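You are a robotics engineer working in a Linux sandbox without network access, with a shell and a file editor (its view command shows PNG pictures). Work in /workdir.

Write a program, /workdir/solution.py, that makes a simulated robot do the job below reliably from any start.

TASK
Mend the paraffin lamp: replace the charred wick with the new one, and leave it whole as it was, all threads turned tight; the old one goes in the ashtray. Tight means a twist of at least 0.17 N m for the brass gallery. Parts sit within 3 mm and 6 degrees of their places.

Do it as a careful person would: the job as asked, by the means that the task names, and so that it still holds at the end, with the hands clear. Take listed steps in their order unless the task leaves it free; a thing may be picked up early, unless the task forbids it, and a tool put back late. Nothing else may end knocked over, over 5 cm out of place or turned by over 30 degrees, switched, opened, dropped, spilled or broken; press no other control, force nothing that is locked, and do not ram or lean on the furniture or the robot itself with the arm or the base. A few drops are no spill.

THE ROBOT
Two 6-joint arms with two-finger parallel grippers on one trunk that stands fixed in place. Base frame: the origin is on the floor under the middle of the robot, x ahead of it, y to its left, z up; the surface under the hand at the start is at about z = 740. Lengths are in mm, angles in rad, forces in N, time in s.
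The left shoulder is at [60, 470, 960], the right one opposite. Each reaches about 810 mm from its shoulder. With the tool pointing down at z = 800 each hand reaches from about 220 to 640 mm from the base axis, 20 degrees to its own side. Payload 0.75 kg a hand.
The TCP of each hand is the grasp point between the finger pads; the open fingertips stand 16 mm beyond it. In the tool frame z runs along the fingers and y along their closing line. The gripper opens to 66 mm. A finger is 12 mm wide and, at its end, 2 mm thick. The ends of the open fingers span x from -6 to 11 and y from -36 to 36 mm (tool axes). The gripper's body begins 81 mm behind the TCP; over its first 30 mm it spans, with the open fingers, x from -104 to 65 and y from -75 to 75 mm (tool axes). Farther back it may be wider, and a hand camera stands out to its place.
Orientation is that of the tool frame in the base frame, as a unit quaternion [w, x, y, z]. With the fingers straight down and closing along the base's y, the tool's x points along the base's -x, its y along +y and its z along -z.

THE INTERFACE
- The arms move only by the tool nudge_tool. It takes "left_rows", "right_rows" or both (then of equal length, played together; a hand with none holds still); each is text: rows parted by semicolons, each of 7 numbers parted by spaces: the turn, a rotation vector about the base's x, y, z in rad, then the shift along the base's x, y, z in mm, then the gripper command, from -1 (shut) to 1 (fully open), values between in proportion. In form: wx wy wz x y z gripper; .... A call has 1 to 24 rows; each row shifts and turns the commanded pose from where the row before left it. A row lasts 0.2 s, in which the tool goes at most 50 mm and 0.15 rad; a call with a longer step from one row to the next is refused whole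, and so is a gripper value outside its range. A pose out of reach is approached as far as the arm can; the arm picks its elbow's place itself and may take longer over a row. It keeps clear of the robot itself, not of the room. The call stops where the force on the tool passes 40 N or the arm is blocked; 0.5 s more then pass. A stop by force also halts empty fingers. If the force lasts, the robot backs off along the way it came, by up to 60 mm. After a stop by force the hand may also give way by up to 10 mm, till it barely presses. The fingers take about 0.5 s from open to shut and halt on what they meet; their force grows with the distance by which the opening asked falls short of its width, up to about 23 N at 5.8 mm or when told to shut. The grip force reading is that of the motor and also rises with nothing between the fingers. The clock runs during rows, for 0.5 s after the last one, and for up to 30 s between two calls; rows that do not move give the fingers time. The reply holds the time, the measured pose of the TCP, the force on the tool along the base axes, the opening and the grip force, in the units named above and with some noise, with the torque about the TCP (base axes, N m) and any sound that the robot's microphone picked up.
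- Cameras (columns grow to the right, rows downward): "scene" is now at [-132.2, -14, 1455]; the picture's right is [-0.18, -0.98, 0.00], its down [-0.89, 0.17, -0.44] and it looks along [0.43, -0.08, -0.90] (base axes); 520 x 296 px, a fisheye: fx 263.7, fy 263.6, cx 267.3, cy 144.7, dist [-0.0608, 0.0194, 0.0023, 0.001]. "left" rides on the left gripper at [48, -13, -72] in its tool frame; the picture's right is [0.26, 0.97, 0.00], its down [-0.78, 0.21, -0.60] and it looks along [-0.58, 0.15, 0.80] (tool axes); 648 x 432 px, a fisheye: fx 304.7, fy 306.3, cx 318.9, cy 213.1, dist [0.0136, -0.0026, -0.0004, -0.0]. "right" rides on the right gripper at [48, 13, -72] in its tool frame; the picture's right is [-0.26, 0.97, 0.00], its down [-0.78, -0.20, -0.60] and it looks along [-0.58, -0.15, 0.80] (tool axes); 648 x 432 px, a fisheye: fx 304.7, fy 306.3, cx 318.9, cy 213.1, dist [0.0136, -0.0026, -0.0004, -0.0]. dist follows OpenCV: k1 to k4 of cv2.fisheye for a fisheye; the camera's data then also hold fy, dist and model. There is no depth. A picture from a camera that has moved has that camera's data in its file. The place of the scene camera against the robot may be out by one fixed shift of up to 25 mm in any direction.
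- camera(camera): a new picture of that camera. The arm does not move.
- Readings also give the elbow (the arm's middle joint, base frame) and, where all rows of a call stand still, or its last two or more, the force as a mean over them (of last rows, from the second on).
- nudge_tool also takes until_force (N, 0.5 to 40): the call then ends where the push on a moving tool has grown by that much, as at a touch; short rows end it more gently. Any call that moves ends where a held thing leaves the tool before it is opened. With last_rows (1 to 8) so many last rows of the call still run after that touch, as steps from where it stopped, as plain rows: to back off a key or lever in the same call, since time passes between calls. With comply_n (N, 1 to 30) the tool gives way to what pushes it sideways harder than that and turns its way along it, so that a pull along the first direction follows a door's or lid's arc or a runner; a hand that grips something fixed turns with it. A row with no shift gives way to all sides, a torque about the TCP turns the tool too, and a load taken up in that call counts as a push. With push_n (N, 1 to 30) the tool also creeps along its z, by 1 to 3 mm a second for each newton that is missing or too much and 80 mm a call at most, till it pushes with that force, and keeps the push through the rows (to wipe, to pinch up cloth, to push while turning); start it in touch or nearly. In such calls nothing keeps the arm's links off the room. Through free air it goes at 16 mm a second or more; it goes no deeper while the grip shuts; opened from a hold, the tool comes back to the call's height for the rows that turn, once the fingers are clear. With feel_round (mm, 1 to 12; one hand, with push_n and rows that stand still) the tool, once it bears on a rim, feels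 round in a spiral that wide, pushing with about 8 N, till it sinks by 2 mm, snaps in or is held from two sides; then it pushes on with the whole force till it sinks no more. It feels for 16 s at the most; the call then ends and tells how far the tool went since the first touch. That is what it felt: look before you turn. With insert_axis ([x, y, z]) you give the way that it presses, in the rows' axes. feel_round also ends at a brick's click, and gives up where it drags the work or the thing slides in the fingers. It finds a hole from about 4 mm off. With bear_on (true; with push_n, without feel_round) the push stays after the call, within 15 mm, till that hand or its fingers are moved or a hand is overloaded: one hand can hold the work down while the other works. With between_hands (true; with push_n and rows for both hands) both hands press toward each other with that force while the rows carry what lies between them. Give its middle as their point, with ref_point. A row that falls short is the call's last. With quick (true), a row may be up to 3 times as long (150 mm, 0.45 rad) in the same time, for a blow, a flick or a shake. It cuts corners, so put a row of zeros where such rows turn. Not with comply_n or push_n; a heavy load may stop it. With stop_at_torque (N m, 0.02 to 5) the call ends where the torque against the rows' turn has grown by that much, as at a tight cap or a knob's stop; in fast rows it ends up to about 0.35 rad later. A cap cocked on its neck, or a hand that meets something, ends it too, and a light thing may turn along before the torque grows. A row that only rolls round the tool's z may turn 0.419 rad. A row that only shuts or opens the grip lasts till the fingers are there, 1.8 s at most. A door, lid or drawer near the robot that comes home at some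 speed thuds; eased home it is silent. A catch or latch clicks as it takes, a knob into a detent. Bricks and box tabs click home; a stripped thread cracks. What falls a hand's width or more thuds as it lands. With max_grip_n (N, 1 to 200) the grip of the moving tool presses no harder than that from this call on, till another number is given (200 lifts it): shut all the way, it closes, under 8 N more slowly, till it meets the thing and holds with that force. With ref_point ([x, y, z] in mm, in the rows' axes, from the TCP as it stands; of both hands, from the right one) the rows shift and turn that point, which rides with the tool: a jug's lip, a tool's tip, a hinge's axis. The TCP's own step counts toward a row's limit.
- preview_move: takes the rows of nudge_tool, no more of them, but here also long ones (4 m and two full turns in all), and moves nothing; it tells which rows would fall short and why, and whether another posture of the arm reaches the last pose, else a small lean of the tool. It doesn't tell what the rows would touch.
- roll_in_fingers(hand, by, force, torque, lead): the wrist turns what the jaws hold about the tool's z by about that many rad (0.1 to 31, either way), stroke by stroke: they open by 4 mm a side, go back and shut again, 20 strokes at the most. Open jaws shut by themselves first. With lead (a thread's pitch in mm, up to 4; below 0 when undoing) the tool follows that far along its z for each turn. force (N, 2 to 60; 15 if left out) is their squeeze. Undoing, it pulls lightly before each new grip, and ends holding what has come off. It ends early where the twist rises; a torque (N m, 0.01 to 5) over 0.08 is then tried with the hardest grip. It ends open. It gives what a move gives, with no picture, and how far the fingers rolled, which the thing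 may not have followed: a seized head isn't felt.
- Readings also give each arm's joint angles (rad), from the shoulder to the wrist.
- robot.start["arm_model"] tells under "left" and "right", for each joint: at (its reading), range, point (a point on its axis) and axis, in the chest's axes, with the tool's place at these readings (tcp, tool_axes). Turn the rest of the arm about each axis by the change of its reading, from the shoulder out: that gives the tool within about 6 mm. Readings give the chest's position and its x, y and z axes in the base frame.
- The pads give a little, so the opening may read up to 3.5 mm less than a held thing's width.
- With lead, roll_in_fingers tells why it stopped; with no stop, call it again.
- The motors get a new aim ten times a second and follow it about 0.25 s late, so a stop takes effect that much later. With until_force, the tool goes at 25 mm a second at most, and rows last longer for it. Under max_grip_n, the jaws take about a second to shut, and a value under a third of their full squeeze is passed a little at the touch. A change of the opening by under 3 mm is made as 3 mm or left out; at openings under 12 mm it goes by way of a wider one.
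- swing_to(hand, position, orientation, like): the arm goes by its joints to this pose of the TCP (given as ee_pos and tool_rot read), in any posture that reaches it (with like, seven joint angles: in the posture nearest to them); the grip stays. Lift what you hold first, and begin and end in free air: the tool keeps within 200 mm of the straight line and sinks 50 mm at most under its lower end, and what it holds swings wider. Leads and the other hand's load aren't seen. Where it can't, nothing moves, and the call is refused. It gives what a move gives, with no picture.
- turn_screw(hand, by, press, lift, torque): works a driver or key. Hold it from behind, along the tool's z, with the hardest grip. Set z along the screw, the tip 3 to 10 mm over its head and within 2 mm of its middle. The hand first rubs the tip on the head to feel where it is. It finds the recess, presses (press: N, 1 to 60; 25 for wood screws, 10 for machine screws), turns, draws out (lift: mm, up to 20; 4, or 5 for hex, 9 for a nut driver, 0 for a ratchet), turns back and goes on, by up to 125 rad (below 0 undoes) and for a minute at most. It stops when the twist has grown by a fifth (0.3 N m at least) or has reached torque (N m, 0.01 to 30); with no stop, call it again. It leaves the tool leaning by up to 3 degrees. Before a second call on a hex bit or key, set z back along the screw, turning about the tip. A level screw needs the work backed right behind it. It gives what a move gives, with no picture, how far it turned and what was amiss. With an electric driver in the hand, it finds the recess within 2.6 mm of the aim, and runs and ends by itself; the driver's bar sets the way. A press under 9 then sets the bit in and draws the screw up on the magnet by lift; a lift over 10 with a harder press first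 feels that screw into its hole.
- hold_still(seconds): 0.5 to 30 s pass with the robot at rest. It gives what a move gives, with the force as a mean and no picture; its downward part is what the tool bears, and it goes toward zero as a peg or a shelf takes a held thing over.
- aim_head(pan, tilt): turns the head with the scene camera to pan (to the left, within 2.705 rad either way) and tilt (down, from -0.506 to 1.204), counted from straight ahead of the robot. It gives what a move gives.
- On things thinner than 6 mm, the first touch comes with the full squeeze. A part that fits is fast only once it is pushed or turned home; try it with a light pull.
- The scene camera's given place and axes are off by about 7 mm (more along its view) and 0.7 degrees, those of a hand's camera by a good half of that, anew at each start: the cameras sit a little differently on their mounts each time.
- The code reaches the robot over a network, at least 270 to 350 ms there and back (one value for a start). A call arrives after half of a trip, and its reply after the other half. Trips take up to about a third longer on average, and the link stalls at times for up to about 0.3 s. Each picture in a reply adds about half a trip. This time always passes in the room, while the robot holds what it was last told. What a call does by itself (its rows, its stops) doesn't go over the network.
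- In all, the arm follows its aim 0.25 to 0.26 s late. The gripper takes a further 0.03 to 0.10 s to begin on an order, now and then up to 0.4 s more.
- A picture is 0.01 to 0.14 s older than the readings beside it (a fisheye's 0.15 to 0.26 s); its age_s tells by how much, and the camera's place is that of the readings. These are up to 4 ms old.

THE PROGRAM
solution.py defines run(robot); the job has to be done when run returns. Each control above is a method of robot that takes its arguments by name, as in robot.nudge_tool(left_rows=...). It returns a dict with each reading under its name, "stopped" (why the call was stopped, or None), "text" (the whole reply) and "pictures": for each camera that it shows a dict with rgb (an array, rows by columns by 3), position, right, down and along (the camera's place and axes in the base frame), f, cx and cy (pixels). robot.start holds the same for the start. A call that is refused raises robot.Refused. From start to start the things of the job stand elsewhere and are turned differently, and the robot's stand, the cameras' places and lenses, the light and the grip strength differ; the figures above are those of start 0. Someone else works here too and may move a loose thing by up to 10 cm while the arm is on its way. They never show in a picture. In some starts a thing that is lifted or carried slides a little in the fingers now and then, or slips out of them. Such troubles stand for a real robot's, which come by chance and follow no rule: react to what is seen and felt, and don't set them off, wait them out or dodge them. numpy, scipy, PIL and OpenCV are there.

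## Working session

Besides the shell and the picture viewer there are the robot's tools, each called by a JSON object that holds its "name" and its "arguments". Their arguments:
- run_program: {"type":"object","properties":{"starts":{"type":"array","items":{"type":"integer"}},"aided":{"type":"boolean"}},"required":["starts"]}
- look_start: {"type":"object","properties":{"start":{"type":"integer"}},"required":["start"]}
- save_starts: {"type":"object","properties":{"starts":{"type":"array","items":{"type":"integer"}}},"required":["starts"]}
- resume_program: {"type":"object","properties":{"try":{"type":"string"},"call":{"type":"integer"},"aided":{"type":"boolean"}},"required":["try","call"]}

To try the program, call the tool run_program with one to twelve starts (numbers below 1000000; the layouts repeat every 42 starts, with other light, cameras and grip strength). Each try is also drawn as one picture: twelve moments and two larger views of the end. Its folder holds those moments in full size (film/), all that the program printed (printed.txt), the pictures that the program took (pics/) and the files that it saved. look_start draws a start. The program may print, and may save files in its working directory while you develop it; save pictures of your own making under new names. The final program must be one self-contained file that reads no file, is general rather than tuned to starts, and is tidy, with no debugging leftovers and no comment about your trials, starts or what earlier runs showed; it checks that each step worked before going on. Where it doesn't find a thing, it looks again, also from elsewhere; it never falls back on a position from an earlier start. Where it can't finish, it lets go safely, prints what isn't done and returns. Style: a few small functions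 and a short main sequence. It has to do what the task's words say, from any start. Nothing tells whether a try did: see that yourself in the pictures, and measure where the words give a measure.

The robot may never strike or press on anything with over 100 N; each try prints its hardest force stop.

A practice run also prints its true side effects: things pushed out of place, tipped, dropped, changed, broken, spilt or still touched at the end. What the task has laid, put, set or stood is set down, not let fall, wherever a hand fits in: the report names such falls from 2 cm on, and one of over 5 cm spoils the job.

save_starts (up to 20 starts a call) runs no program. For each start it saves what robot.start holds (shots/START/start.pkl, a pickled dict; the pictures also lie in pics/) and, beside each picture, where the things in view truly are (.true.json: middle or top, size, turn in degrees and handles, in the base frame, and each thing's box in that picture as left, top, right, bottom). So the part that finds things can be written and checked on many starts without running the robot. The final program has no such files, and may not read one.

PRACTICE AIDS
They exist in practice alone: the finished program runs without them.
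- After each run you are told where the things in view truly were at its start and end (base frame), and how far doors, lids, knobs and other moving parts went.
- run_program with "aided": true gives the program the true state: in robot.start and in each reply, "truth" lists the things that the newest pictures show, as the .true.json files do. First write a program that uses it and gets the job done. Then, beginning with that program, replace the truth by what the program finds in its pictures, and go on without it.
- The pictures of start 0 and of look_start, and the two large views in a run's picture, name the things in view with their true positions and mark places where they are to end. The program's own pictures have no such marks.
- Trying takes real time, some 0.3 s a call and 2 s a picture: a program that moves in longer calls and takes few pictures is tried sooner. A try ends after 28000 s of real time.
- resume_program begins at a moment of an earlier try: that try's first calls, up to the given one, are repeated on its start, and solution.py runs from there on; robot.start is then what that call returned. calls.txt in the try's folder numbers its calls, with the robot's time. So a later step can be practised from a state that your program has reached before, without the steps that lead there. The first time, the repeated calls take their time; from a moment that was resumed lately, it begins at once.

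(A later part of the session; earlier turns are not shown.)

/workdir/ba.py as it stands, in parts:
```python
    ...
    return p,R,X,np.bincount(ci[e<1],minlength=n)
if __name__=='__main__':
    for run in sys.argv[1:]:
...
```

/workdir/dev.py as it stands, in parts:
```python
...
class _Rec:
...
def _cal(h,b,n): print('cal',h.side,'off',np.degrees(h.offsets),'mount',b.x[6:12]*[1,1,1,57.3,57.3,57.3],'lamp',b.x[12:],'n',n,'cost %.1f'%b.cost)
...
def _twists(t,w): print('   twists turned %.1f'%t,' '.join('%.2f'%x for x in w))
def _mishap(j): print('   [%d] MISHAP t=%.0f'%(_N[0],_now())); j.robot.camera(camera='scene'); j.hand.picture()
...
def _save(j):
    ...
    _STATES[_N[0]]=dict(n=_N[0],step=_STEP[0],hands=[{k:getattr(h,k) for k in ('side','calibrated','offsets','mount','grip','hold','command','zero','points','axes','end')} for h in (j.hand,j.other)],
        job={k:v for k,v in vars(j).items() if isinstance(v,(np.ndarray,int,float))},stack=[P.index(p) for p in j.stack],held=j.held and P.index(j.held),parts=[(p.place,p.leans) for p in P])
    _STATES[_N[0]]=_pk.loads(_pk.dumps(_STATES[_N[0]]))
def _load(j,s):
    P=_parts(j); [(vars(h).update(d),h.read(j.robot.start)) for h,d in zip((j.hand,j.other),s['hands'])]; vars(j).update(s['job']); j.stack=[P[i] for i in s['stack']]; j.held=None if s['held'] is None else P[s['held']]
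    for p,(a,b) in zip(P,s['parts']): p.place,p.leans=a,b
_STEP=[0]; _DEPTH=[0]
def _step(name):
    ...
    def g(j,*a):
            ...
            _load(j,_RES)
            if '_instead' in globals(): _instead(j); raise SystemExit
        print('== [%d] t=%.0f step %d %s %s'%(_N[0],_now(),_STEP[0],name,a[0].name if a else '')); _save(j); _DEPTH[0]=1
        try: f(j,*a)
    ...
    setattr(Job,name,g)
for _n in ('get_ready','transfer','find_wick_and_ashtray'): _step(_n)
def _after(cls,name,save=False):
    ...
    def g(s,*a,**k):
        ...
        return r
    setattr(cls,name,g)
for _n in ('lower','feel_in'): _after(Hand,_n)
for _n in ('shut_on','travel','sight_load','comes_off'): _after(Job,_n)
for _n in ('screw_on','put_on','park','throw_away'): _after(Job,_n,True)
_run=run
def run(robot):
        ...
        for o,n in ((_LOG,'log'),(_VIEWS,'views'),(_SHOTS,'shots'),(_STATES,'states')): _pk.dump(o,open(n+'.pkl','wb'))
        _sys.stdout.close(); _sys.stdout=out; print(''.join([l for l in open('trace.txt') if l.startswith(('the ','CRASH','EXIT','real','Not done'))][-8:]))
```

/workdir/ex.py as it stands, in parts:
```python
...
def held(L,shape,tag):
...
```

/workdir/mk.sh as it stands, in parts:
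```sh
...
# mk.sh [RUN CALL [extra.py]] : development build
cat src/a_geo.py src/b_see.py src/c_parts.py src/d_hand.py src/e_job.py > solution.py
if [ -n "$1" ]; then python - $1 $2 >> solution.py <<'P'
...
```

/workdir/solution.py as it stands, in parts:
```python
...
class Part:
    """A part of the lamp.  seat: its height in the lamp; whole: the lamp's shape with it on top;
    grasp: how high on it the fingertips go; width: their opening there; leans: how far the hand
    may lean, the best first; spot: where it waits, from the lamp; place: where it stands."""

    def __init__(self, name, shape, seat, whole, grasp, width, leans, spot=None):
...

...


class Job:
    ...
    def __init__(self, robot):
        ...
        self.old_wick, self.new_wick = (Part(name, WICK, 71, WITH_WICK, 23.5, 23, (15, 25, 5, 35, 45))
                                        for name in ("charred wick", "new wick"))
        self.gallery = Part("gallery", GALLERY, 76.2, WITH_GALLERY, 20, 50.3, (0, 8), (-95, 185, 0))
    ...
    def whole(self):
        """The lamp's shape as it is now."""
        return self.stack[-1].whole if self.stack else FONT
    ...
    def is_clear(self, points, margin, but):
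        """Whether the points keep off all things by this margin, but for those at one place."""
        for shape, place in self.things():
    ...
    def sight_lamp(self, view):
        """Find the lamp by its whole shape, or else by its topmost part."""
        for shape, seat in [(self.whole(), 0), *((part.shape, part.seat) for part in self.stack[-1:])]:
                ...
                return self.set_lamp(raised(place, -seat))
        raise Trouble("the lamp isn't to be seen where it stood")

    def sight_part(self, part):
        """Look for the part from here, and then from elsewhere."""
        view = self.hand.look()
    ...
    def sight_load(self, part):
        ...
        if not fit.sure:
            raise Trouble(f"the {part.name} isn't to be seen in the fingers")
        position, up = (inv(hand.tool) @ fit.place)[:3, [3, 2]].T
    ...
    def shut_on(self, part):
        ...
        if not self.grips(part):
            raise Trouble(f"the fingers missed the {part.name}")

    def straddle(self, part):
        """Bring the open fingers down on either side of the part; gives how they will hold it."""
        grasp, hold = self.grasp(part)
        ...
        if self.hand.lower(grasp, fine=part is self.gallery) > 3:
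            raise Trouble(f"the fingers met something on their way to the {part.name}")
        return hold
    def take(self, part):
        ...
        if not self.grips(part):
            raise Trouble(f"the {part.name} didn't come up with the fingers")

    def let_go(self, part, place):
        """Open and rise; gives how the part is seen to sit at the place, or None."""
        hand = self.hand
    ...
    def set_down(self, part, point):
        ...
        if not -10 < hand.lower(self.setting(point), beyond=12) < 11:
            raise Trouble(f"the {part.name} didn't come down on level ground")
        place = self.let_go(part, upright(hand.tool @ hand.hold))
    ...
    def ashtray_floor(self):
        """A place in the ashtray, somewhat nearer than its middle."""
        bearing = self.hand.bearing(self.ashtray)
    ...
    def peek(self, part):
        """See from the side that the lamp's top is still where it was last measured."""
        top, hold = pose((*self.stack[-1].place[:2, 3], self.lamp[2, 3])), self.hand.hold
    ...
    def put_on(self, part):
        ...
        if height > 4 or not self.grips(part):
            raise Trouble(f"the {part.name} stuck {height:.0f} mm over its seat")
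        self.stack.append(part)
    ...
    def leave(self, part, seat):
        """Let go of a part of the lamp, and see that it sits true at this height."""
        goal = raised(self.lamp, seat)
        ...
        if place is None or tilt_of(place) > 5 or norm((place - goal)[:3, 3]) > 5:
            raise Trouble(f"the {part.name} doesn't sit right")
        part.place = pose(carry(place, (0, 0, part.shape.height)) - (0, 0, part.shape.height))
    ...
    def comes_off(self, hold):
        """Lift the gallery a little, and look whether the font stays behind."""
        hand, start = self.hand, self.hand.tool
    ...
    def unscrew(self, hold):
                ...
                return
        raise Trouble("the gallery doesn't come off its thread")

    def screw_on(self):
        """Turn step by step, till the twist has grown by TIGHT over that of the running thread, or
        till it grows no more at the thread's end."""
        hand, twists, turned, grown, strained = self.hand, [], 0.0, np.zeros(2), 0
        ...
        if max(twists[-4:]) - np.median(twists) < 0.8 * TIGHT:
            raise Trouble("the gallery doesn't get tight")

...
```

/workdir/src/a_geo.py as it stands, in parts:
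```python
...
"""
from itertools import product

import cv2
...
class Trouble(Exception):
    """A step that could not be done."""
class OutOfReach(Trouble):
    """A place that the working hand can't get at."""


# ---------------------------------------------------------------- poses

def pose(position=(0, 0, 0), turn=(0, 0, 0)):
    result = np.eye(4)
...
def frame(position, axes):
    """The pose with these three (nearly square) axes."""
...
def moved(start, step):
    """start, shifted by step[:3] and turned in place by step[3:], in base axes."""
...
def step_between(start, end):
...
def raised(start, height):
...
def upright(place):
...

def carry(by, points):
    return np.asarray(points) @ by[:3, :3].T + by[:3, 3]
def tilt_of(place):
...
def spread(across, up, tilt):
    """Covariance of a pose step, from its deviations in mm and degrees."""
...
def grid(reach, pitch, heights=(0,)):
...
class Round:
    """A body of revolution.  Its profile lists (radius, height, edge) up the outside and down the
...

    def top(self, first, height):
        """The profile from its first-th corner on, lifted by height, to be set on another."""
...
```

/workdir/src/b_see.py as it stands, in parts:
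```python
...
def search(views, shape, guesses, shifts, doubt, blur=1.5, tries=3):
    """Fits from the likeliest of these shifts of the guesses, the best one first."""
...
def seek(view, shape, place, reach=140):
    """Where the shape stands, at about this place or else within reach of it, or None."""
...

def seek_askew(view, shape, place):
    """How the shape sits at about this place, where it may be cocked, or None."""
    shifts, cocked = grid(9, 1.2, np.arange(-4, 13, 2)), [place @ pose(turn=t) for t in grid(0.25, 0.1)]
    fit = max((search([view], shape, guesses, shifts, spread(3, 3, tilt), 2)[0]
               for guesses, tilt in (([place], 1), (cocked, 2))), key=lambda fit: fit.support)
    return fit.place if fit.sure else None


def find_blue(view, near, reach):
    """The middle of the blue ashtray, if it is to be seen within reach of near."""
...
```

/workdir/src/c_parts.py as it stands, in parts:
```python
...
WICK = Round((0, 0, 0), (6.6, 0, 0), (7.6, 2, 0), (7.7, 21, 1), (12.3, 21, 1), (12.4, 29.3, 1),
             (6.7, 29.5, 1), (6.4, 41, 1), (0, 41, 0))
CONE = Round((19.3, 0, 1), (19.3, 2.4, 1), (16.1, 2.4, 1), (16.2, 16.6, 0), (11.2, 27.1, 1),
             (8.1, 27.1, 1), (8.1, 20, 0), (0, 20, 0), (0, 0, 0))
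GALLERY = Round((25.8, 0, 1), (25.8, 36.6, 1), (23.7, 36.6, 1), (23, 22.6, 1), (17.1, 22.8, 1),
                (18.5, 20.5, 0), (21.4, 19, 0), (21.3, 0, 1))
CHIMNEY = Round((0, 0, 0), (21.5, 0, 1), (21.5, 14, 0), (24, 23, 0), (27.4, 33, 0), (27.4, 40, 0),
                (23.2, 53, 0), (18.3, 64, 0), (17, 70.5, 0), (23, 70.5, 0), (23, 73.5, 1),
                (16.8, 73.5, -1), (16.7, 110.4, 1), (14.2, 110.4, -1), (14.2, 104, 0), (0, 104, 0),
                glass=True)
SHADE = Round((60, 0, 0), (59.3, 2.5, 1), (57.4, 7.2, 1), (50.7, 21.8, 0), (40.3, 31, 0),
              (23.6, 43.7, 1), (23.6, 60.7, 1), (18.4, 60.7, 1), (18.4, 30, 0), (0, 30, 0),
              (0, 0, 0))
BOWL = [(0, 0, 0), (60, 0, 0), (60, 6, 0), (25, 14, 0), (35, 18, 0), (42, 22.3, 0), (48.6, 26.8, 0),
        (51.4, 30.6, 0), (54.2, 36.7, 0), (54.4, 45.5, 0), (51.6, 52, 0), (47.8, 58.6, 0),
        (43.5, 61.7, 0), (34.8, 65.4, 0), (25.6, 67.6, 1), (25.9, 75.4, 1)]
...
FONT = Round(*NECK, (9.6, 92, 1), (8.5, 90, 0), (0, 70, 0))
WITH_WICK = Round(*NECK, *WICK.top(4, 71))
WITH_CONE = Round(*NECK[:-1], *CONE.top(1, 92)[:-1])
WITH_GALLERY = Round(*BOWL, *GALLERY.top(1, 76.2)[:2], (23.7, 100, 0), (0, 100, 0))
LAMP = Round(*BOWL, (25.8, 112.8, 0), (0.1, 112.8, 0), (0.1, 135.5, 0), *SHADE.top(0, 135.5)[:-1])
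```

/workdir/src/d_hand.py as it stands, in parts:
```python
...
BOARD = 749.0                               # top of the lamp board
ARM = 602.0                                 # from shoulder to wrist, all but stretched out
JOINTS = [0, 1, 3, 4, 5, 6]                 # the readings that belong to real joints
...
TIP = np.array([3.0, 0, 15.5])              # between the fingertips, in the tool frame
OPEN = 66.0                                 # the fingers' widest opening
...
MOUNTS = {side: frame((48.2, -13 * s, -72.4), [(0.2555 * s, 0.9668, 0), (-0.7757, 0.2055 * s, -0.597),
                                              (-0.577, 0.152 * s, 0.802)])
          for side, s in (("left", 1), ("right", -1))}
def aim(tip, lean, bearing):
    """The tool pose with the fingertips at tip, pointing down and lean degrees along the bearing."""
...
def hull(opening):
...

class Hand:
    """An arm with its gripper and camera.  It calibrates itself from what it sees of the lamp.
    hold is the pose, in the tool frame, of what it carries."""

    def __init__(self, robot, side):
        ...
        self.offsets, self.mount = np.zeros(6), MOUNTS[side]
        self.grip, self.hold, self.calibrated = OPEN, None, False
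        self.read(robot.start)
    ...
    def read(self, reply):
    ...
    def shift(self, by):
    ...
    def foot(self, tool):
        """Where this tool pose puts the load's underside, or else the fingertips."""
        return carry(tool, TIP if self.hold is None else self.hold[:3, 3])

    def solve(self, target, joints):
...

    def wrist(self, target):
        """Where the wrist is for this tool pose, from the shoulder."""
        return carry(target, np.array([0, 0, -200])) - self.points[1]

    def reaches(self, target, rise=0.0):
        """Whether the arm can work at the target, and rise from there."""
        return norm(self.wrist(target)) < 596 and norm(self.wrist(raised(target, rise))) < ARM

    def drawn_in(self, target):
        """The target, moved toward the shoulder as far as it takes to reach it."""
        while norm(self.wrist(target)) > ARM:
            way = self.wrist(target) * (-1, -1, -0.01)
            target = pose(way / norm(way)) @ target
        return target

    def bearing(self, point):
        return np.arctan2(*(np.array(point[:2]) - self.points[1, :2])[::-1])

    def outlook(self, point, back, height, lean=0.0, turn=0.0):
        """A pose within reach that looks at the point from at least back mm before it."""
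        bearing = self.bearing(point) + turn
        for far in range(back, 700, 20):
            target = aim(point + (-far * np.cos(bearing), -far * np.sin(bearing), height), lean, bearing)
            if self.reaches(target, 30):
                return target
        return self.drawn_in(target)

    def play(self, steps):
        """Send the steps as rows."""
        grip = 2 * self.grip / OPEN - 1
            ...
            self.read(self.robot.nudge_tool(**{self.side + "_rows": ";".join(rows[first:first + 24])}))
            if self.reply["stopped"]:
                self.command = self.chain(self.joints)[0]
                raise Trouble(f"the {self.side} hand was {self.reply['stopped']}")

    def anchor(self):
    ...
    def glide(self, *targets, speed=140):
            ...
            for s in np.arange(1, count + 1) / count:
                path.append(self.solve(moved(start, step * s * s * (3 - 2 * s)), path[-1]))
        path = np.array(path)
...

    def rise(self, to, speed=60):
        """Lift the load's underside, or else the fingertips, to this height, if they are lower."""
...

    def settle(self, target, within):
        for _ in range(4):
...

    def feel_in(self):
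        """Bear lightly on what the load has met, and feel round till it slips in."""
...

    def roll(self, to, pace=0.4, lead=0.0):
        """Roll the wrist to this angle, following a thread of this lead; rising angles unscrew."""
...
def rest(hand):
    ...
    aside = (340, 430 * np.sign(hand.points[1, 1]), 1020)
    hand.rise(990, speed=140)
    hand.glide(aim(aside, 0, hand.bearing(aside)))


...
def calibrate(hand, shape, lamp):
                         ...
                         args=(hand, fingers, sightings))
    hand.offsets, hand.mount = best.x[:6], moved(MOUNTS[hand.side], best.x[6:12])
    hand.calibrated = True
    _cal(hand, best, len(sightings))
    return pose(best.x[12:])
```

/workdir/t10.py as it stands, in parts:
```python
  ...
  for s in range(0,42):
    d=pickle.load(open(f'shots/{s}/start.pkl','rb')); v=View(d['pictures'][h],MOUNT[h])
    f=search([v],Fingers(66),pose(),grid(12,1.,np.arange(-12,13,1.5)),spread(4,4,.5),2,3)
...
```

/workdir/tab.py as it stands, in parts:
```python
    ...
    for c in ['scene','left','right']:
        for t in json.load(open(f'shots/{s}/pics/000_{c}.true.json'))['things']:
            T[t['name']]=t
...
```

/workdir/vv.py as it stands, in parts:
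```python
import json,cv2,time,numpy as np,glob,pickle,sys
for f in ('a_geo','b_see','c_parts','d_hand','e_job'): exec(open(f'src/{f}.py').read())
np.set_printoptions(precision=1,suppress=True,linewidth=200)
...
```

```bash
cd /workdir && cp -r src old/src_026 && python - <<'P'
import pickle,numpy as np
np.set_printoptions(precision=3,suppress=True,linewidth=200)
s=pickle.load(open('shots/0/start.pkl','rb'))
for k,v in s['arm_model']['left'].items(): print(k,np.array(v))
print(s['text'])
P
python summ.py runs/026_start* | cut -c1-200 | grep -v '^cal\|twists' | head -120
```

```text
at [ 0.857 -0.01   0.     1.423  0.001  1.749  0.853]
range [[-3.054  3.054]
 [-1.815  1.222]
 [ 0.     0.   ]
 [ 0.035  3.107]
 [-3.054  3.054]
 [-1.833  2.199]
 [-3.054  3.054]]
point [[ 60.  470.  -48. ]
 [ 60.  470.    0. ]
 [ 60.  470.    0. ]
 [ 97.  427.2 300.6]
 [226.3 277.9 332.1]
 [291.  203.3 347.8]
 [289.5 204.8 243.1]]
axis [[ 0.     0.    -1.   ]
 [ 0.756  0.655  0.   ]
 [ 0.     0.     0.   ]
 [ 0.756  0.655  0.   ]
 [-0.646  0.747 -0.158]
 [ 0.756  0.654 -0.001]
 [ 0.014 -0.014  1.   ]]
slides [False False False False False False False]
tcp [288.2 206.1 148.1]
tool_axes [[-1.     0.003  0.013]
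 [ 0.004  1.     0.014]
 [-0.013  0.014 -1.   ]]
t: 0.0
left_ee_pos: [288.2, 206.2, 1108.0]
left_tool_rot: [-0.007, 0.002, 1.0, 0.007]
left_ft_force: [0.3, 0.1, 0.8]
left_torque: [0.0, 0.06, 0.03]
left_grip_width: 66.1
left_grasp_force: 0.0
left_joint angles: [0.857, -0.01, 0.0, 1.422, 0.002, 1.749, 0.853]
left_elbow: [97.1, 426.9, 1261.1]
right_ee_pos: [285.7, -40.6, 1072.3]
right_tool_rot: [-0.005, -0.003, 1.0, -0.01]
right_ft_force: [-0.6, -0.1, 0.0]
right_torque: [-0.04, -0.01, -0.03]
right_grip_width: 66.1
right_grasp_force: 0.1
right_joint angles: [1.087, 0.518, 0.0, 0.78, 0.002, 1.866, 1.079]
right_elbow: [152.9, -293.1, 1191.1]
chest position: [-0.1, 0.1, 960.0]
chest axes: [[1.0, 0.0004, 0.0], [-0.0004, 1.0, 0.0], [0.0, 0.0, 1.0]]
head pan, tilt: [-0.185, 1.121]
##### runs/026_start2
real time 802 cpu 60 sim 644
|[0]get_ |[16]shad 0.3 0.1 |[43]chim -1.3 1.6 |[69]gall -2.1 1.2 |[113]cone 0.3 0.6 |[140]find |[144]wick 0.3 0.0 |[173]wick -0.1 0.3 |[204]cone 0.7 -1.5 |[235]gall -1.2 -0.3 -0.6 |[324]chim 0.7 -1.5 
low: 
##### runs/026_start27
   [227] !! nudge_tool stopped=None ['the left tool went since the first touch: [1.8, 1.4, -7.4]']
   [227] feel_in foot [424.2 229.3 838.5] z [  3.7  -4.  -57. ] j6 -0.056 w 30.8 F [0.8, -2.8, 6.6] T [0.09, 0.14, -0.08]
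real time 842 cpu 61 sim 671
|[0]get_ |[16]shad 0.3 0.0 |[41]chim 0.3 0.8 |[67]gall -0.2 0.8 |[111]cone -0.7 -0.4 |[137]find |[141]wick -1.5 -2.5 |[172]wick -0.3 -1.1 |[203]cone 0.0 6.9 |[230]gall 0.0 1.5 -0.3 |[316]chim -0.5 -1.
low: CHIMNEY .44
##### runs/026_start35
   [234] !! nudge_tool stopped=None ['the left tool went since the first touch: [1.9, 1.5, 0.0]']
   [234] feel_in foot [474.9  78.8 842.5] z [  3.2  -4.6 -57. ] j6 -0.009 w 30.8 F [2.6, -7.5, 11.3] T [0.22, 0.15, 0.05]
real time 833 cpu 62 sim 663
|[0]get_ |[16]shad 0.5 0.3 |[42]chim -1.3 1.5 |[71]gall -1.0 1.7 |[116]cone -0.5 -0.1 |[143]find |[147]wick -0.3 1.4 |[175]wick -0.5 1.4 |[207]cone 0.3 4.7 |[237]gall -1.0 0.7 0.3 |[322]chim -0.6 -0.4
low: 
##### runs/026_start46
      hold [ 0.3 -0.5 31.1] [ -0.1   0.8 -57.3] change [-0.3 -0.5  4.4] 0.8
      hold [-0.  -0.3 31.2] [  0.3   0.5 -57.3] change [ 0.  -0.3  4.3] 0.7
   [176] !! nudge_tool stopped=None ['left hand out of reach, approached as far as the arm can: row 13 (row 13: joint 2 at its end (1 is at the shoulder); short by 4.0 mm and 0.017 rad)']
the new wick isn't to be found
   [192] MISHAP t=346
the new wick isn't to be found
   [206] MISHAP t=370
the new wick isn't to be found
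   [220] MISHAP t=394
the new wick isn't to be found
   [234] MISHAP t=419
the new wick isn't to be found
   [248] MISHAP t=443
the new wick isn't to be found
   [262] MISHAP t=468
the new wick isn't to be found
<run_path>.Trouble: the new wick isn't where it belongs
CRASH
real time 562 cpu 57 sim 488
|[0]get_ |[16]shad -1.0 1.3 |[43]chim 0.7 2.9 |[69]gall -0.3 2.3 |[111]cone -0.9 1.2 |[139]find |[143]wick 0.1 -2.5 |[175]wick
low: WICK .00 WICK .14 WICK .39 WICK .32 WICK .35 WICK .39 WICK .19 WICK .34 WICK .33 WICK .40 WICK .21 WICK .31 WICK .35 WICK .38 WICK .21 WICK .29 WICK .35 WICK .44 WICK .24 WICK .29 WICK .39 WICK .
##### runs/026_start49
   [59] !! nudge_tool stopped=stopped in row 8 (left hand): the held thing left the tool; the commanded pose is now the measured one ['stopped in row 8 (left hand): the held thing left the tool; the c
the left hand was stopped in row 8 (left hand): the held thing left the tool; the commanded pose is now the measured one
   [61] MISHAP t=123
   [68] !! nudge_tool stopped=stopped in row 5 (left hand): the force on the tool passed its limit at 40 N (the readings are from after the stop); the commanded pose is now the measured one ['stopped 
the left hand was stopped in row 5 (left hand): the force on the tool passed its limit at 40 N (the readings are from after the stop); the commanded pose is now the measured one
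   [70] MISHAP t=139
   [74] !! nudge_tool stopped=stopped in row 6 (left hand): the force on the tool passed its limit at 40 N (the readings are from after the stop); the commanded pose is now the measured one ['stopped 
the left hand was stopped in row 6 (left hand): the force on the tool passed its limit at 40 N (the readings are from after the stop); the commanded pose is now the measured one
   [76] MISHAP t=147
   [83] !! nudge_tool stopped=stopped in row 4 (left hand): the force on the tool passed its limit at 44 N (the readings are from after the stop); the commanded pose is now the measured one ['stopped 
the left hand was stopped in row 4 (left hand): the force on the tool passed its limit at 44 N (the readings are from after the stop); the commanded pose is now the measured one
   [85] MISHAP t=162
   [89] !! nudge_tool stopped=stopped in row 6 (left hand): the force on the tool passed its limit at 40 N (the readings are from after the stop); the commanded pose is now the measured one ['stopped 
the left hand was stopped in row 6 (left hand): the force on the tool passed its limit at 40 N (the readings are from after the stop); the commanded pose is now the measured one
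   [91] MISHAP t=170
   [95] !! nudge_tool stopped=stopped in row 4 (left hand): the force on the tool passed its limit at 42 N (the readings are from after the stop); the commanded pose is now the measured one ['stopped 
the left hand was stopped in row 4 (left hand): the force on the tool passed its limit at 42 N (the readings are from after the stop); the commanded pose is now the measured one
   [97] MISHAP t=178
   [101] !! nudge_tool stopped=stopped in row 4 (left hand): the force on the tool passed its limit at 52 N (the readings are from after the stop); the commanded pose is now the measured one ['stopped
the left hand was stopped in row 4 (left hand): the force on the tool passed its limit at 52 N (the readings are from after the stop); the commanded pose is now the measured one
<run_path>.Trouble: the chimney isn't where it belongs
CRASH
real time 301 cpu 28 sim 183
|[0]get_ |[16]shad -2.0 0.3 |[45]chim -0.7
low: CHIMNEY .12 CHIMNEY .21 CHIMNEY .17
##### runs/026_start6
   [100] !! nudge_tool stopped=stopped in row 5 (left hand): the held thing left the tool; the commanded pose is now the measured one ['stopped in row 5 (left hand): the held thing left the tool; the 
the left hand was stopped in row 5 (left hand): the held thing left the tool; the commanded pose is now the measured one
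   [102] MISHAP t=207
   [119] !! nudge_tool stopped=stopped in row 7 (left hand): the held thing left the tool; the commanded pose is now the measured one ['stopped in row 7 (left hand): the held thing left the tool; the 
the left hand was stopped in row 7 (left hand): the held thing left the tool; the commanded pose is now the measured one
   [121] MISHAP t=236
real time 929 cpu 69 sim 781
|[0]get_ |[16]shad 0.0 2.3 |[42]chim -1.2 1.1 |[69]gall -0.4 -0.2 -0.2 2.0 |[174]cone 0.3 0.4 |[200]find |[204]wick 0.5 -1.0 |[234]wick 0.3 -0.8 |[266]cone -1.7 -0.2 |[301]gall 0.5 1.3 -2.4 |[391]chim
low: CONE .00
##### runs/026_start68
      hold [ 22.2   0.2 110. ] [-10.9  -0.2 -56.3] change [-2.5  0.2 -7.5] 1.0
      hold [ 0.1 -0.1 29.2] [  0.3   0.1 -57.3] change [-0.1 -0.1  6.3] 0.3
      hold [ 0.   0.1 29. ] [  0.7  -0.2 -57.3] change [-0.   0.1  6.5] 0.7
real time 828 cpu 60 sim 673
|[0]get_ |[16]shad -0.5 -0.0 |[42]chim 0.4 0.3 |[69]gall -0.7 1.0 |[116]cone -1.7 -0.5 |[145]find |[149]wick -0.5 1.1 |[180]wick -0.1 -1.0 |[213]cone 0.0 -0.8 |[245]gall -1.4 -1.2 -0.2 |[340]chim 0.6 
low: 
##### runs/026_start70
      hold [19.3  1.  37.9] [-44.9  -0.9 -35.6] change [ 4.3  1.  -0.3] 6.7
real time 829 cpu 64 sim 681
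|[0]get_ |[16]shad -0.3 -0.6 |[45]chim 0.1 0.1 |[74]gall 0.2 1.4 |[116]cone 0.2 0.2 |[144]find |[154]wick 0.3 1.2 |[191]wick -2.6 -0.4 |[222]cone 0.4 -1.9 |[254]gall 0.3 0.2 -1.8 |[344]chim -0.1 -1.8 
low: WITH_GALLERY .42 WICK .38 WICK .36 WICK .33
##### runs/026_start71
      hold [ 0.  -0.2 30.7] [  0.2   0.3 -57.3] change [-0.  -0.2  4.8] 0.3
      hold [-0.2 -0.  30.6] [  0.5   0.1 -57.3] change [ 0.2 -0.   4.9] 0.6
   [240] !! nudge_tool stopped=None ['the left tool went since the first touch: [1.9, -0.6, -0.7]']
   [240] feel_in foot [472.7  78.1 840.4] z [  3.6  -4.9 -57. ] j6 -0.021 w 30.7 F [3.6, -6.5, 6.7] T [0.03, -0.03, -0.01]
   [353] !! nudge_tool stopped=None ['the left tool went since the first touch: [4.3, -2.7, 0.3]']
   [353] feel_in foot [476.4  73.3 848.4] z [  7.7  -8.6 -56.1] j6 -0.010 w 32.0 F [-8.4, 4.1, 10.1] T [0.24, 0.42, 0.09]
real time 883 cpu 61 sim 708
|[0]get_ |[16]shad -0.5 0.8 |[40]chim -0.9 2.6 |[70]gall -2.1 1.9 |[114]cone -1.5 1.7 |[143]find |[147]wick -1.1 -1.4 |[177]wick -0.0 2.4 |[210]cone -1.8 4.7 |[243]gall 0.3 0.2 0.7 |[329]chim 0.1 4.6 
low: 
##### runs/026_start79
   [62] !! nudge_tool stopped=stopped in row 7 (left hand): the held thing left the tool; the commanded pose is now the measured one ['stopped in row 7 (left hand): the held thing left the tool; the c
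the left hand was stopped in row 7 (left hand): the held thing left the tool; the commanded pose is now the measured one
   [64] MISHAP t=131
      hold [ 1.6  0.5 40.5] [ -1.   -1.2 -57.3] change [-1.6  0.5 -5. ] 1.6
      hold [ 1.5  0.7 40.6] [ -0.8  -1.4 -57.3] change [-1.5  0.7 -5.1] 1.7
      hold [ 1.6  0.2 22. ] [ -0.8  -0.9 -57.3] change [1.9 0.2 1.1] 4.3
   [265] !! nudge_tool stopped=stopped in row 2 (left hand): it sank and bears again, or is held from two sides; the commanded pose is now the measured one ['the left tool went since the first touch: 
   [265] feel_in foot [526.3 136.6 843.1] z [  5.1  -5.1 -56.8] j6 -0.075 w 30.5 F [8.9, -6.5, 2.0] T [0.05, 0.18, -0.06]
real time 885 cpu 63 sim 739
|[0]get_ |[16]shad -2.9 -1.2 |[47]chim -0.9 -1.7 -0.7 |[96]gall -2.1 2.0 |[139]cone -0.9 1.0 |[167]find |[171]wick -0.1 2.4 |[203]wick -4.5 1.3 |[237]cone -0.3 5.1 |[268]gall 0.2 0.6 0.5 |[360]chim -2
low: 
##### runs/026_start80
real time 809 cpu 62 sim 653
|[0]get_ |[16]shad -0.3 0.3 |[43]chim -1.2 1.6 |[69]gall -1.5 1.2 |[113]cone -1.1 1.2 |[139]find |[143]wick -0.8 -1.1 |[174]wick -0.6 -0.8 |[205]cone 0.2 -0.1 |[234]gall 0.5 0.2 -0.0 |[326]chim -0.4 -
low: WITH_GALLERY .44 GALLERY .44
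##### runs/026_start83
   [230] !! nudge_tool stopped=stopped in row 2 (left hand): it sank and bears again, or is held from two sides; the commanded pose is now the measured one ['the left tool went since the first touch: 
   [230] feel_in foot [426.  230.4 840.6] z [  5.2  -4.  -56.9] j6 0.002 w 31.4 F [2.1, -2.7, -0.2] T [0.1, 0.06, 0.02]
real time 803 cpu 59 sim 653
|[0]get_ |[16]shad -0.7 -0.0 |[44]chim -0.3 2.0 |[71]gall -0.0 1.2 |[114]cone 0.3 0.2 |[140]find |[144]wick -0.2 0.1 |[172]wick 0.5 -0.2 |[204]cone -0.0 5.7 |[233]gall -1.0 0.4 -1.5 |[322]chim -0.0 -0
low: 
```

```bash
cd /workdir && grep -h '^cal' runs/02[3-6]*/trace.txt | cut -c1-170; python t19.py | cut -c1-150; ls runs/026_start46 runs/026_start46/pics | head -30
```

```text
cal left off [ 0.4 -0.3  0.3 -0.9 -1.5  1.4] mount [ 5.7 -3.9 -1.6 -0.1 -0.   0.1] lamp [423.5 129.7 748.9] n 4 cost 1.7
cal left off [ 0.5  0.1 -0.2 -0.9 -0.1  0.5] mount [ 2.   2.9  0.2 -0.   0.2 -0. ] lamp [420.4 228.7 748.1] n 4 cost 2.4
cal left off [ 0.3  0.1 -0.2 -0.6 -0.2 -1.3] mount [ 2.3 -1.1  4.5  0.   0.2 -0.2] lamp [471.4  80.3 748.5] n 4 cost 2.5
cal left off [-0.4 -0.  -0.3  1.1  2.2  2.1] mount [ 0.1  0.9  0.7  0.   0.  -0.2] lamp [464.6  79.1 748.6] n 4 cost 4.4
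cal left off [ 0.9  0.2 -0.3 -2.2  2.2  2. ] mount [-0.2 -0.6  3.8 -0.1  0.  -0.1] lamp [461.9  79.1 747.9] n 4 cost 3.8
cal left off [-0.4  0.1 -0.1  1.   1.6 -0.9] mount [ 1.2 -1.4 -3.7 -0.2  0.4 -0.2] lamp [466.1 180.  748.2] n 4 cost 3.4
cal left off [ 0.7  0.3 -0.2 -1.8  0.1  1.6] mount [-0.6 -2.3  0.  -0.2  0.1 -0.2] lamp [419.1  29.5 748.7] n 4 cost 2.5
cal left off [ 1.1  0.2 -0.3 -2.6  1.5  1.1] mount [-1.6  0.8  1.  -0.   0.1  0.1] lamp [414.8  30.5 748.9] n 4 cost 1.9
cal left off [-1.  -0.2  0.1  2.4  0.3 -0.5] mount [12.1 -3.6 -3.3 -0.2  0.4 -0.2] lamp [469.5  78.4 748.3] n 4 cost 3.8
cal left off [ 1.8 -0.1  0.3 -4.8 -2.2  2.6] mount [-3.7  4.8  2.2  0.  -0.3 -0.1] lamp [524.7 131.6 749.5] n 4 cost 4.5
cal left off [ 0.2  0.1 -0.2 -0.5  1.9 -0.5] mount [-4.6  2.3  1.4  0.  -0.3  0.1] lamp [364.2 179.3 748.3] n 4 cost 2.5
cal left off [-2.  -0.  -0.1  3.8 -0.8  0.7] mount [ 4.9 -0.2 -7.5 -0.  -0.1 -0.1] lamp [427.2 231.2 748.7] n 4 cost 2.1
0 [420. 130.] [-120.  -48.] [ -90. -260.] 
1 [520. 230.] [-155. -168.] [ -90. -260.] 
2 [420. 130.] [-111.  -69.] [ -46. -244.] char 25/0.0 char 25/0.0
3 [370.  30.] [ -78. -101.] [  25. -182.] char 35/0.0 char 35/0.0
4 [470.  80.] [96. 23.] [ -84. -237.] char 35/0.0 char 35/0.0 new  25/-0.8 new  25/0.0
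5 [420. 130.] [-151. -174.] [ -90. -260.] 
6 [470. 180.] [  21. -164.] [ -97. -236.] 
7 [470.  80.] [  27. -119.] [-128. -214.] char 25/0.0 char 25/0.0 new  35/0.8 new  35/0.0
8 [420. 230.] [  16. -125.] [ -90. -260.] 
9 [420. 180.] [-129. -141.] [ -90. -260.] 
10 [470. 130.] [-132. -121.] [ -90. -260.] char 25/-0.0 char 25/0.0
11 [420. 130.] [-102.   10.] [  14. -217.] char 25/0.0 char 25/-0.0
12 [420. 130.] [-137. -159.] [ -90. -260.] 
13 [470.  80.] [ -12. -109.] [ -46. -242.] char 35/0.0 char 35/0.0 new  15/0.4
14 [470. 180.] [-129. -100.] [ -94. -224.] 
15 [420. 130.] [-107. -123.] [ -90. -260.] 
16 [470.  80.] [  33. -131.] [-120. -207.] char 25/0.0 char 25/0.0 new  35/0.6 new  35/0.0
17 [420. 180.] [ -62. -102.] [ -90. -260.] 
18 [420. 230.] [-143. -140.] [ -90. -260.] 
19 [370. 130.] [ -22. -117.] [ -57. -241.] 
20 [420. 130.] [-96.  12.] [ -90. -260.] 
21 [420. 130.] [ -12. -154.] [ -90. -260.] 
22 [520. 230.] [-98. -59.] [-137. -198.] 
23 [420. 180.] [-109.  -92.] [ -90. -260.] 
24 [420. 130.] [-132. -174.] [ -34. -246.] char 25/0.0 char 25/0.0
25 [420. 130.] [ -63. -103.] [ -90. -260.] 
26 [420.  30.] [-96. -34.] [  20. -191.] char 45/0.0 char 45/0.0
27 missing {'wick': [281.0, 52.0, 769.0], 'glass chimney': [420.0, 230.0, 903.0], 'opal shade': [420.0, 230.0, 915.0], 'dish': None, 'lamp font': [420
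28 [420.  30.] [ 96. -27.] [ -90. -260.] char 45/0.0 char 45/0.0 new  45/-1.0 new  45/0.0
29 [470.  80.] [  24. -131.] [-124. -226.] char 25/0.0 char 25/0.0 new  35/0.6 new  35/0.0
30 [470. 180.] [  -3. -102.] [ -90. -260.] new  15/0.8
31 [370.  30.] [-92. -53.] [ -40. -230.] char 35/0.0 char 35/0.0
32 [420.  80.] [ -25. -178.] [ -90. -260.] char 35/0.0 char 35/0.0 new  25/0.0 new  25/0.0
33 [470.  80.] [-150. -144.] [ -90. -260.] char 35/0.0 char 35/0.0
34 [370.  80.] [   5. -132.] [ -40. -243.] char 25/0.0 char 25/0.0
35 [470.  80.] [-141.  -88.] [  20. -184.] char 35/0.0 char 35/0.0
36 [470. 130.] [   2. -150.] [-112. -229.] 
37 [520. 130.] [  11. -109.] [ -55. -245.] char 35/-0.0 char 35/0.0 new  25/0.8 new  25/0.0
38 [370. 180.] [  20. -105.] [ -45. -229.] new  5/-0.0 new  5/-0.0
39 [470. 130.] [-106. -104.] [ -26. -227.] char 25/0.0 char 25/0.0
40 [470. 180.] [ -88. -115.] [-128. -203.] 
41 [420. 230.] [ -50. -105.] [ -90. -260.] 
runs/026_start46:
calls.txt
film
film.png
log.pkl
pics
printed.txt
shots.pkl
solution.py
states.pkl
trace.txt
views.pkl

runs/026_start46/pics:
000_left.json
000_left.png
000_right.json
000_right.png
000_scene.json
000_scene.png
010_scene.json
010_scene.png
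013_left.json
013_left.png
015_left.json
015_left.png
018_left.json
018_left.png
020_left.json
020_left.png
```

```bash
cd /workdir && python - <<'P'
import re
def sub(path, old, new, count=1):
    s=open(path).read()
    assert s.count(old)==count, (path, old, s.count(old))
    open(path,'w').write(s.replace(old,new))

# ---- a_geo
sub('src/a_geo.py','from itertools import product\n','from contextlib import suppress\nfrom itertools import product\n')
sub('src/a_geo.py','''    """A place that the working hand can't get at."""
''','''    """A place that the working hand can't get at."""


class Bump(Trouble):
    """A move that ended against something."""
''')
sub('src/a_geo.py','''def carry(by, points):''','''def apart(one, other):
    """The distance between two poses, seen from above."""
    return norm((one - other)[:2, 3])


def carry(by, points):''')
sub('src/a_geo.py','''    def top(self, first, height):''','''    def pillars(self, place):
        """Upright cylinders that cover the body at this place: their tops' middles, and radii."""
        radii, heights = self.profile[:, :2].T
        rise = np.outer(radii, (0, 0, norm(place[:2, 2])))
        return place[:3, 3] + np.outer(heights, place[:3, 2]) + rise, radii

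    def span(self, place):
        """How low and how high the body reaches at this place."""
        tops, radii = self.pillars(place)
        return (tops[:, 2] - 2 * radii * norm(place[:2, 2])).min(), tops[:, 2].max()

    def laid(self, point, tilt, bearing):
        """Its pose when it rests at the point, tipped by tilt degrees toward the bearing."""
        place = pose(turn=np.radians(tilt) * np.array([-np.sin(bearing), np.cos(bearing), 0]))
        return pose(point - np.r_[place[:2, 2] * self.height / 2, self.span(place)[0]]) @ place

    def top(self, first, height):''')

# ---- b_see
sub('src/b_see.py','''def seek_askew(view, shape, place):
    """How the shape sits at about this place, where it may be cocked, or None."""
    shifts, cocked = grid(9, 1.2, np.arange(-4, 13, 2)), [place @ pose(turn=t) for t in grid(0.25, 0.1)]
    fit = max((search([view], shape, guesses, shifts, spread(3, 3, tilt), 2)[0]
               for guesses, tilt in (([place], 1), (cocked, 2))), key=lambda fit: fit.support)
    return fit.place if fit.sure else None
''','''def seek_askew(view, shape, place, scope=1):
    """How the shape sits at about this place, where it may be cocked, or None.  scope widens the search."""
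    shifts = grid(6 + 3 * scope, 1 + scope / 4, np.arange(-8, 7 + 7 * scope, 2))
    cocked = [place @ pose(turn=turn) for turn in grid(0.25 * scope, 0.1)]
    fit = max((search([view], shape, guesses, shifts, spread(3, 3, tilt), 2, 3 * scope)[0]
               for guesses, tilt in (([place], 1), (cocked, 2))), key=lambda fit: fit.support)
    return fit.place if fit.sure else None


def scan(view, shape, point, reach, tilt=0):
    """Fits of the shape within reach of the point, standing or else lying at this tilt."""
    bearings = np.linspace(0, 2 * np.pi, int(0.6 * shape.height) if tilt else 1, endpoint=False)
    guesses = [shape.laid(point, tilt, bearing) for bearing in bearings]
    return search([view], shape, guesses, grid(reach, 1.5 + reach / 230), spread(3, 2, 4 if tilt else 1),
                  2, 12 if tilt else 6)
''')

# ---- c_parts
sub('src/c_parts.py','''LAMP = Round(*BOWL, (25.8, 112.8, 0), (0.1, 112.8, 0), (0.1, 135.5, 0), *SHADE.top(0, 135.5)[:-1])
''','''LAMP = Round(*BOWL, (25.8, 112.8, 0), (0.1, 112.8, 0), (0.1, 135.5, 0), *SHADE.top(0, 135.5)[:-1])

# What is only to be kept clear of.
ASHTRAY = Round((0, 0, 0), (55, 0, 0), (55, 22, 0), (0, 22, 0))
BLOCK = Round((0, 0, 0), (28, 0, 0), (28, 24, 0), (0, 24, 0))
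''')

# ---- d_hand
p='src/d_hand.py'
sub(p,"ARM = 602.0                                 # from shoulder to wrist, all but stretched out","ARM = 606.0                                 # from shoulder to wrist, stretched out\nWRIST = np.array([0, 0, -200.0])            # in the tool frame")
sub(p,'''    hold is the pose, in the tool frame, of what it carries."""''','''    load is the part that it carries, and hold the pose of that in the tool frame."""''')
sub(p,"self.grip, self.hold, self.calibrated = OPEN, None, False","self.grip, self.load, self.hold, self.calibrated = OPEN, None, None, False")
sub(p,'''        return carry(tool, TIP if self.hold is None else self.hold[:3, 3])
''','''        return carry(tool, self.hold[:3, 3] if self.load else TIP)

    def lifted(self, tool, level):
        """The tool pose, raised till no point of the gripper or its load is below this level."""
        low = carry(tool, hull(self.opening))[:, 2].min()
        if self.load:
            low = min(low, self.load.shape.span(tool @ self.hold)[0])
        return raised(tool, max(0, level - low))

    def holds_on(self):
        return self.load is not None and self.opening > 8
''')
s=open(p).read()
a=s.index('    def wrist(self, target):'); b=s.index('    def bearing(self, point):')
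s=s[:a]+'''    def wrist(self, target):
        """Where the wrist is for this tool pose, from the shoulder."""
        return carry(target, WRIST) - self.points[1]

    def posture(self, target):
        """The twist, bend and roll of the wrist for this tool pose."""
        return (forearm(self.wrist(target)).inv() * Rotation.from_matrix(target[:3, :3])).as_euler("ZYZ")

    def overreach(self, target):
        """How far the target lies beyond where the elbow stays bent and the upper arm raised."""
        wrist = self.wrist(target)
        bend = max(0.115, 0.2 - self.offsets[1] - np.arcsin(wrist[2] / norm(wrist)))
        return norm(wrist) - ARM * np.cos(bend)

    def reaches(self, target, rise):
        """Whether the arm can work at the target, and rise from there."""
        if not -430 < self.overreach(target) < -6 or self.overreach(raised(target, rise)) > 0:
            return False
        twist, bend, roll = self.posture(target)
        return abs(twist) < 2.8 and 0.25 < bend < 2.1 and abs(roll) < 2.85

    def drawn_in(self, target):
        """The target, moved toward the shoulder as far as it takes to reach it."""
        while self.overreach(target) > 0:
            way = self.wrist(target) * (-1, -1, -0.01)
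            target = pose(way / norm(way)) @ target
        return target

'''+s[b:]
open(p,'w').write(s)
sub(p,'''class Hand:
''','''def forearm(wrist):
    """How the forearm is turned when the wrist is at this point from the shoulder."""
    slope = np.arcsin(wrist[2] / norm(wrist)) - np.arccos(min(1, norm(wrist) / ARM))
    return Rotation.from_euler("ZY", (np.arctan2(wrist[1], wrist[0]), np.pi / 2 - slope))


class Hand:
''')
sub(p,"        for far in range(back, 700, 20):","        for far in np.arange(back, 700, 20):")
sub(p,'''            if self.reply["stopped"]:
                self.command = self.chain(self.joints)[0]
                raise Trouble(f"the {self.side} hand was {self.reply['stopped']}")
''','''            if why := self.reply["stopped"]:
                self.command = self.chain(self.joints)[0]
                raise (Trouble if "held thing" in why else Bump)(f"the {self.side} hand was {why}")
''')
sub(p,"path.append(self.solve(moved(start, step * s * s * (3 - 2 * s)), path[-1]))","path.append(self.solve(self.drawn_in(moved(start, step * s * s * (3 - 2 * s))), path[-1]))")
s=open(p).read()
a=s.index('    def rise(self, to, speed=60):'); b=s.index('    def settle(self')
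s=s[:a]+'''    def rise(self, level, speed=60):
        self.glide(self.lifted(self.tool, level), speed=speed)

    def fly(self, target, level):
        """Go up to the level, across and down to the target; the wrist's joints take the direct way."""
        start, end = (np.r_[self.wrist(tool), self.posture(tool)] for tool in (self.tool, target))
        stops = []
        for stop in np.linspace(start, end, 2 + int(np.abs(end - start)[3:].sum() / 1.5)):
            turn = forearm(stop[:3]) * Rotation.from_euler("ZYZ", stop[3:])
            stops.append(self.lifted(pose(self.points[1] + stop[:3], turn.as_rotvec()) @ pose(-WRIST), level))
        self.glide(*stops, target)

    def miss(self, target):
        """How far off the target the hand is; a hundredth of a rad counts as a millimetre."""
        return max(norm(self.foot(self.tool) - self.foot(target)), 100 * norm(step_between(self.tool, target)[3:]))

'''+s[b:]
a=s.index('    def feel_in(self):'); b=s.index('    def roll(self')
s=s[:a]+'''    def feel_in(self, height):
        """Bear lightly on the load; if it stays over this height, feel round till it slips in."""
        rows = {self.side + "_rows": ";".join(["0 0 0 0 0 0 -1"] * 4)}
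        for feeling in ({}, {"feel_round": 4}):
            if self.foot(self.tool)[2] > height:
                self.read(self.robot.nudge_tool(**rows, push_n=4, insert_axis=[0, 0, -1], **feeling))
                self.command = self.chain(self.joints)[0]

'''+s[b:]
open(p,'w').write(s)
sub(p,'''    hand.rise(990, speed=140)
    hand.glide(aim(aside, 0, hand.bearing(aside)))
''','''    hand.fly(aim(aside, 0, hand.bearing(aside)), 990)
''')
sub(p,'''    hand.offsets, hand.mount = best.x[:6], moved(MOUNTS[hand.side], best.x[6:12])
    hand.calibrated = True
    _cal(hand, best, len(sightings))
''','''    _cal(hand, best, len(sightings))
    if best.cost > 25:
        raise Trouble(f"the {hand.side} hand's sightings of the lamp don't agree")
    hand.offsets, hand.mount, hand.calibrated = best.x[:6], moved(MOUNTS[hand.side], best.x[6:12]), True
''')
P
cat > src/e_job.py <<'P'
# ---------------------------------------------------------------- the bench

BOARD_SIZE = np.array([(-170, -400), (130, 400)])       # its corners, from the lamp
BLOCKS = [(-70, -150, 0), (80, -350, 0)]                # the blocks fixed on it, likewise
MIDDLE = np.array([340, 0, BOARD])                      # where both hands reach well


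class Part:
    """A part of the lamp.  seat: its height in the lamp; whole: the lamp's shape with it on top;
    grasp: how high on it the fingertips go; width: their opening there; leans: how far the hand
    may lean, the best first; lying: its tilt when it has fallen over; spot: where it waits, from
    the lamp; place: where it was last known to be, unless it is held."""

    def __init__(self, name, shape, seat, whole, grasp, width, leans, lying, spot=None):
        self.name, self.shape, self.seat, self.whole = name, shape, seat, whole
        self.grasp, self.width, self.leans, self.lying, self.spot = grasp, width, leans, lying, spot
        self.over, self.wide = shape.height - grasp + 25, shape.radius > 40
        self.opening = 42 if shape is WICK else OPEN
        self.place = None

    def holds(self):
        """Its poses in the tool frame, the best first.  In an upright hand it lies on the wrist's axis."""
        leans, tilt = self.leans, tilt_of(self.place)
        if tilt > 5:
            leans = sorted(range(-75, 76, 10), key=lambda lean: abs(abs(lean) - tilt / 2) + 25 * (lean < 0))
        return [inv(aim((depth if lean else -TIP[0], 0, self.grasp + abs(depth)), lean, 0))
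                for lean, depth in zip(leans, 5 * np.sin(np.radians(leans)))]

    def top(self):
        return self.shape.span(self.place)[1]

    def middle(self):
        return self.place @ pose((0, 0, self.shape.height / 2))


class Bench:
    """Where things are.  site: where the lamp stood at first; stack: the parts that are on it."""

    def __init__(self):
        self.old_wick, self.new_wick = (Part(name, WICK, 71, WITH_WICK, 23.5, 23, (15, 25, 5, 35, 45), 76)
                                        for name in ("charred wick", "new wick"))
        self.gallery = Part("gallery", GALLERY, 76.2, WITH_GALLERY, 20, 50.3, (0, 8), 90, (-95, 185, 0))
        self.covers = [Part("cone", CONE, 92, WITH_CONE, 7, 31, (5, 15, 25), 102, (55, 165, 0)),
                       self.gallery,
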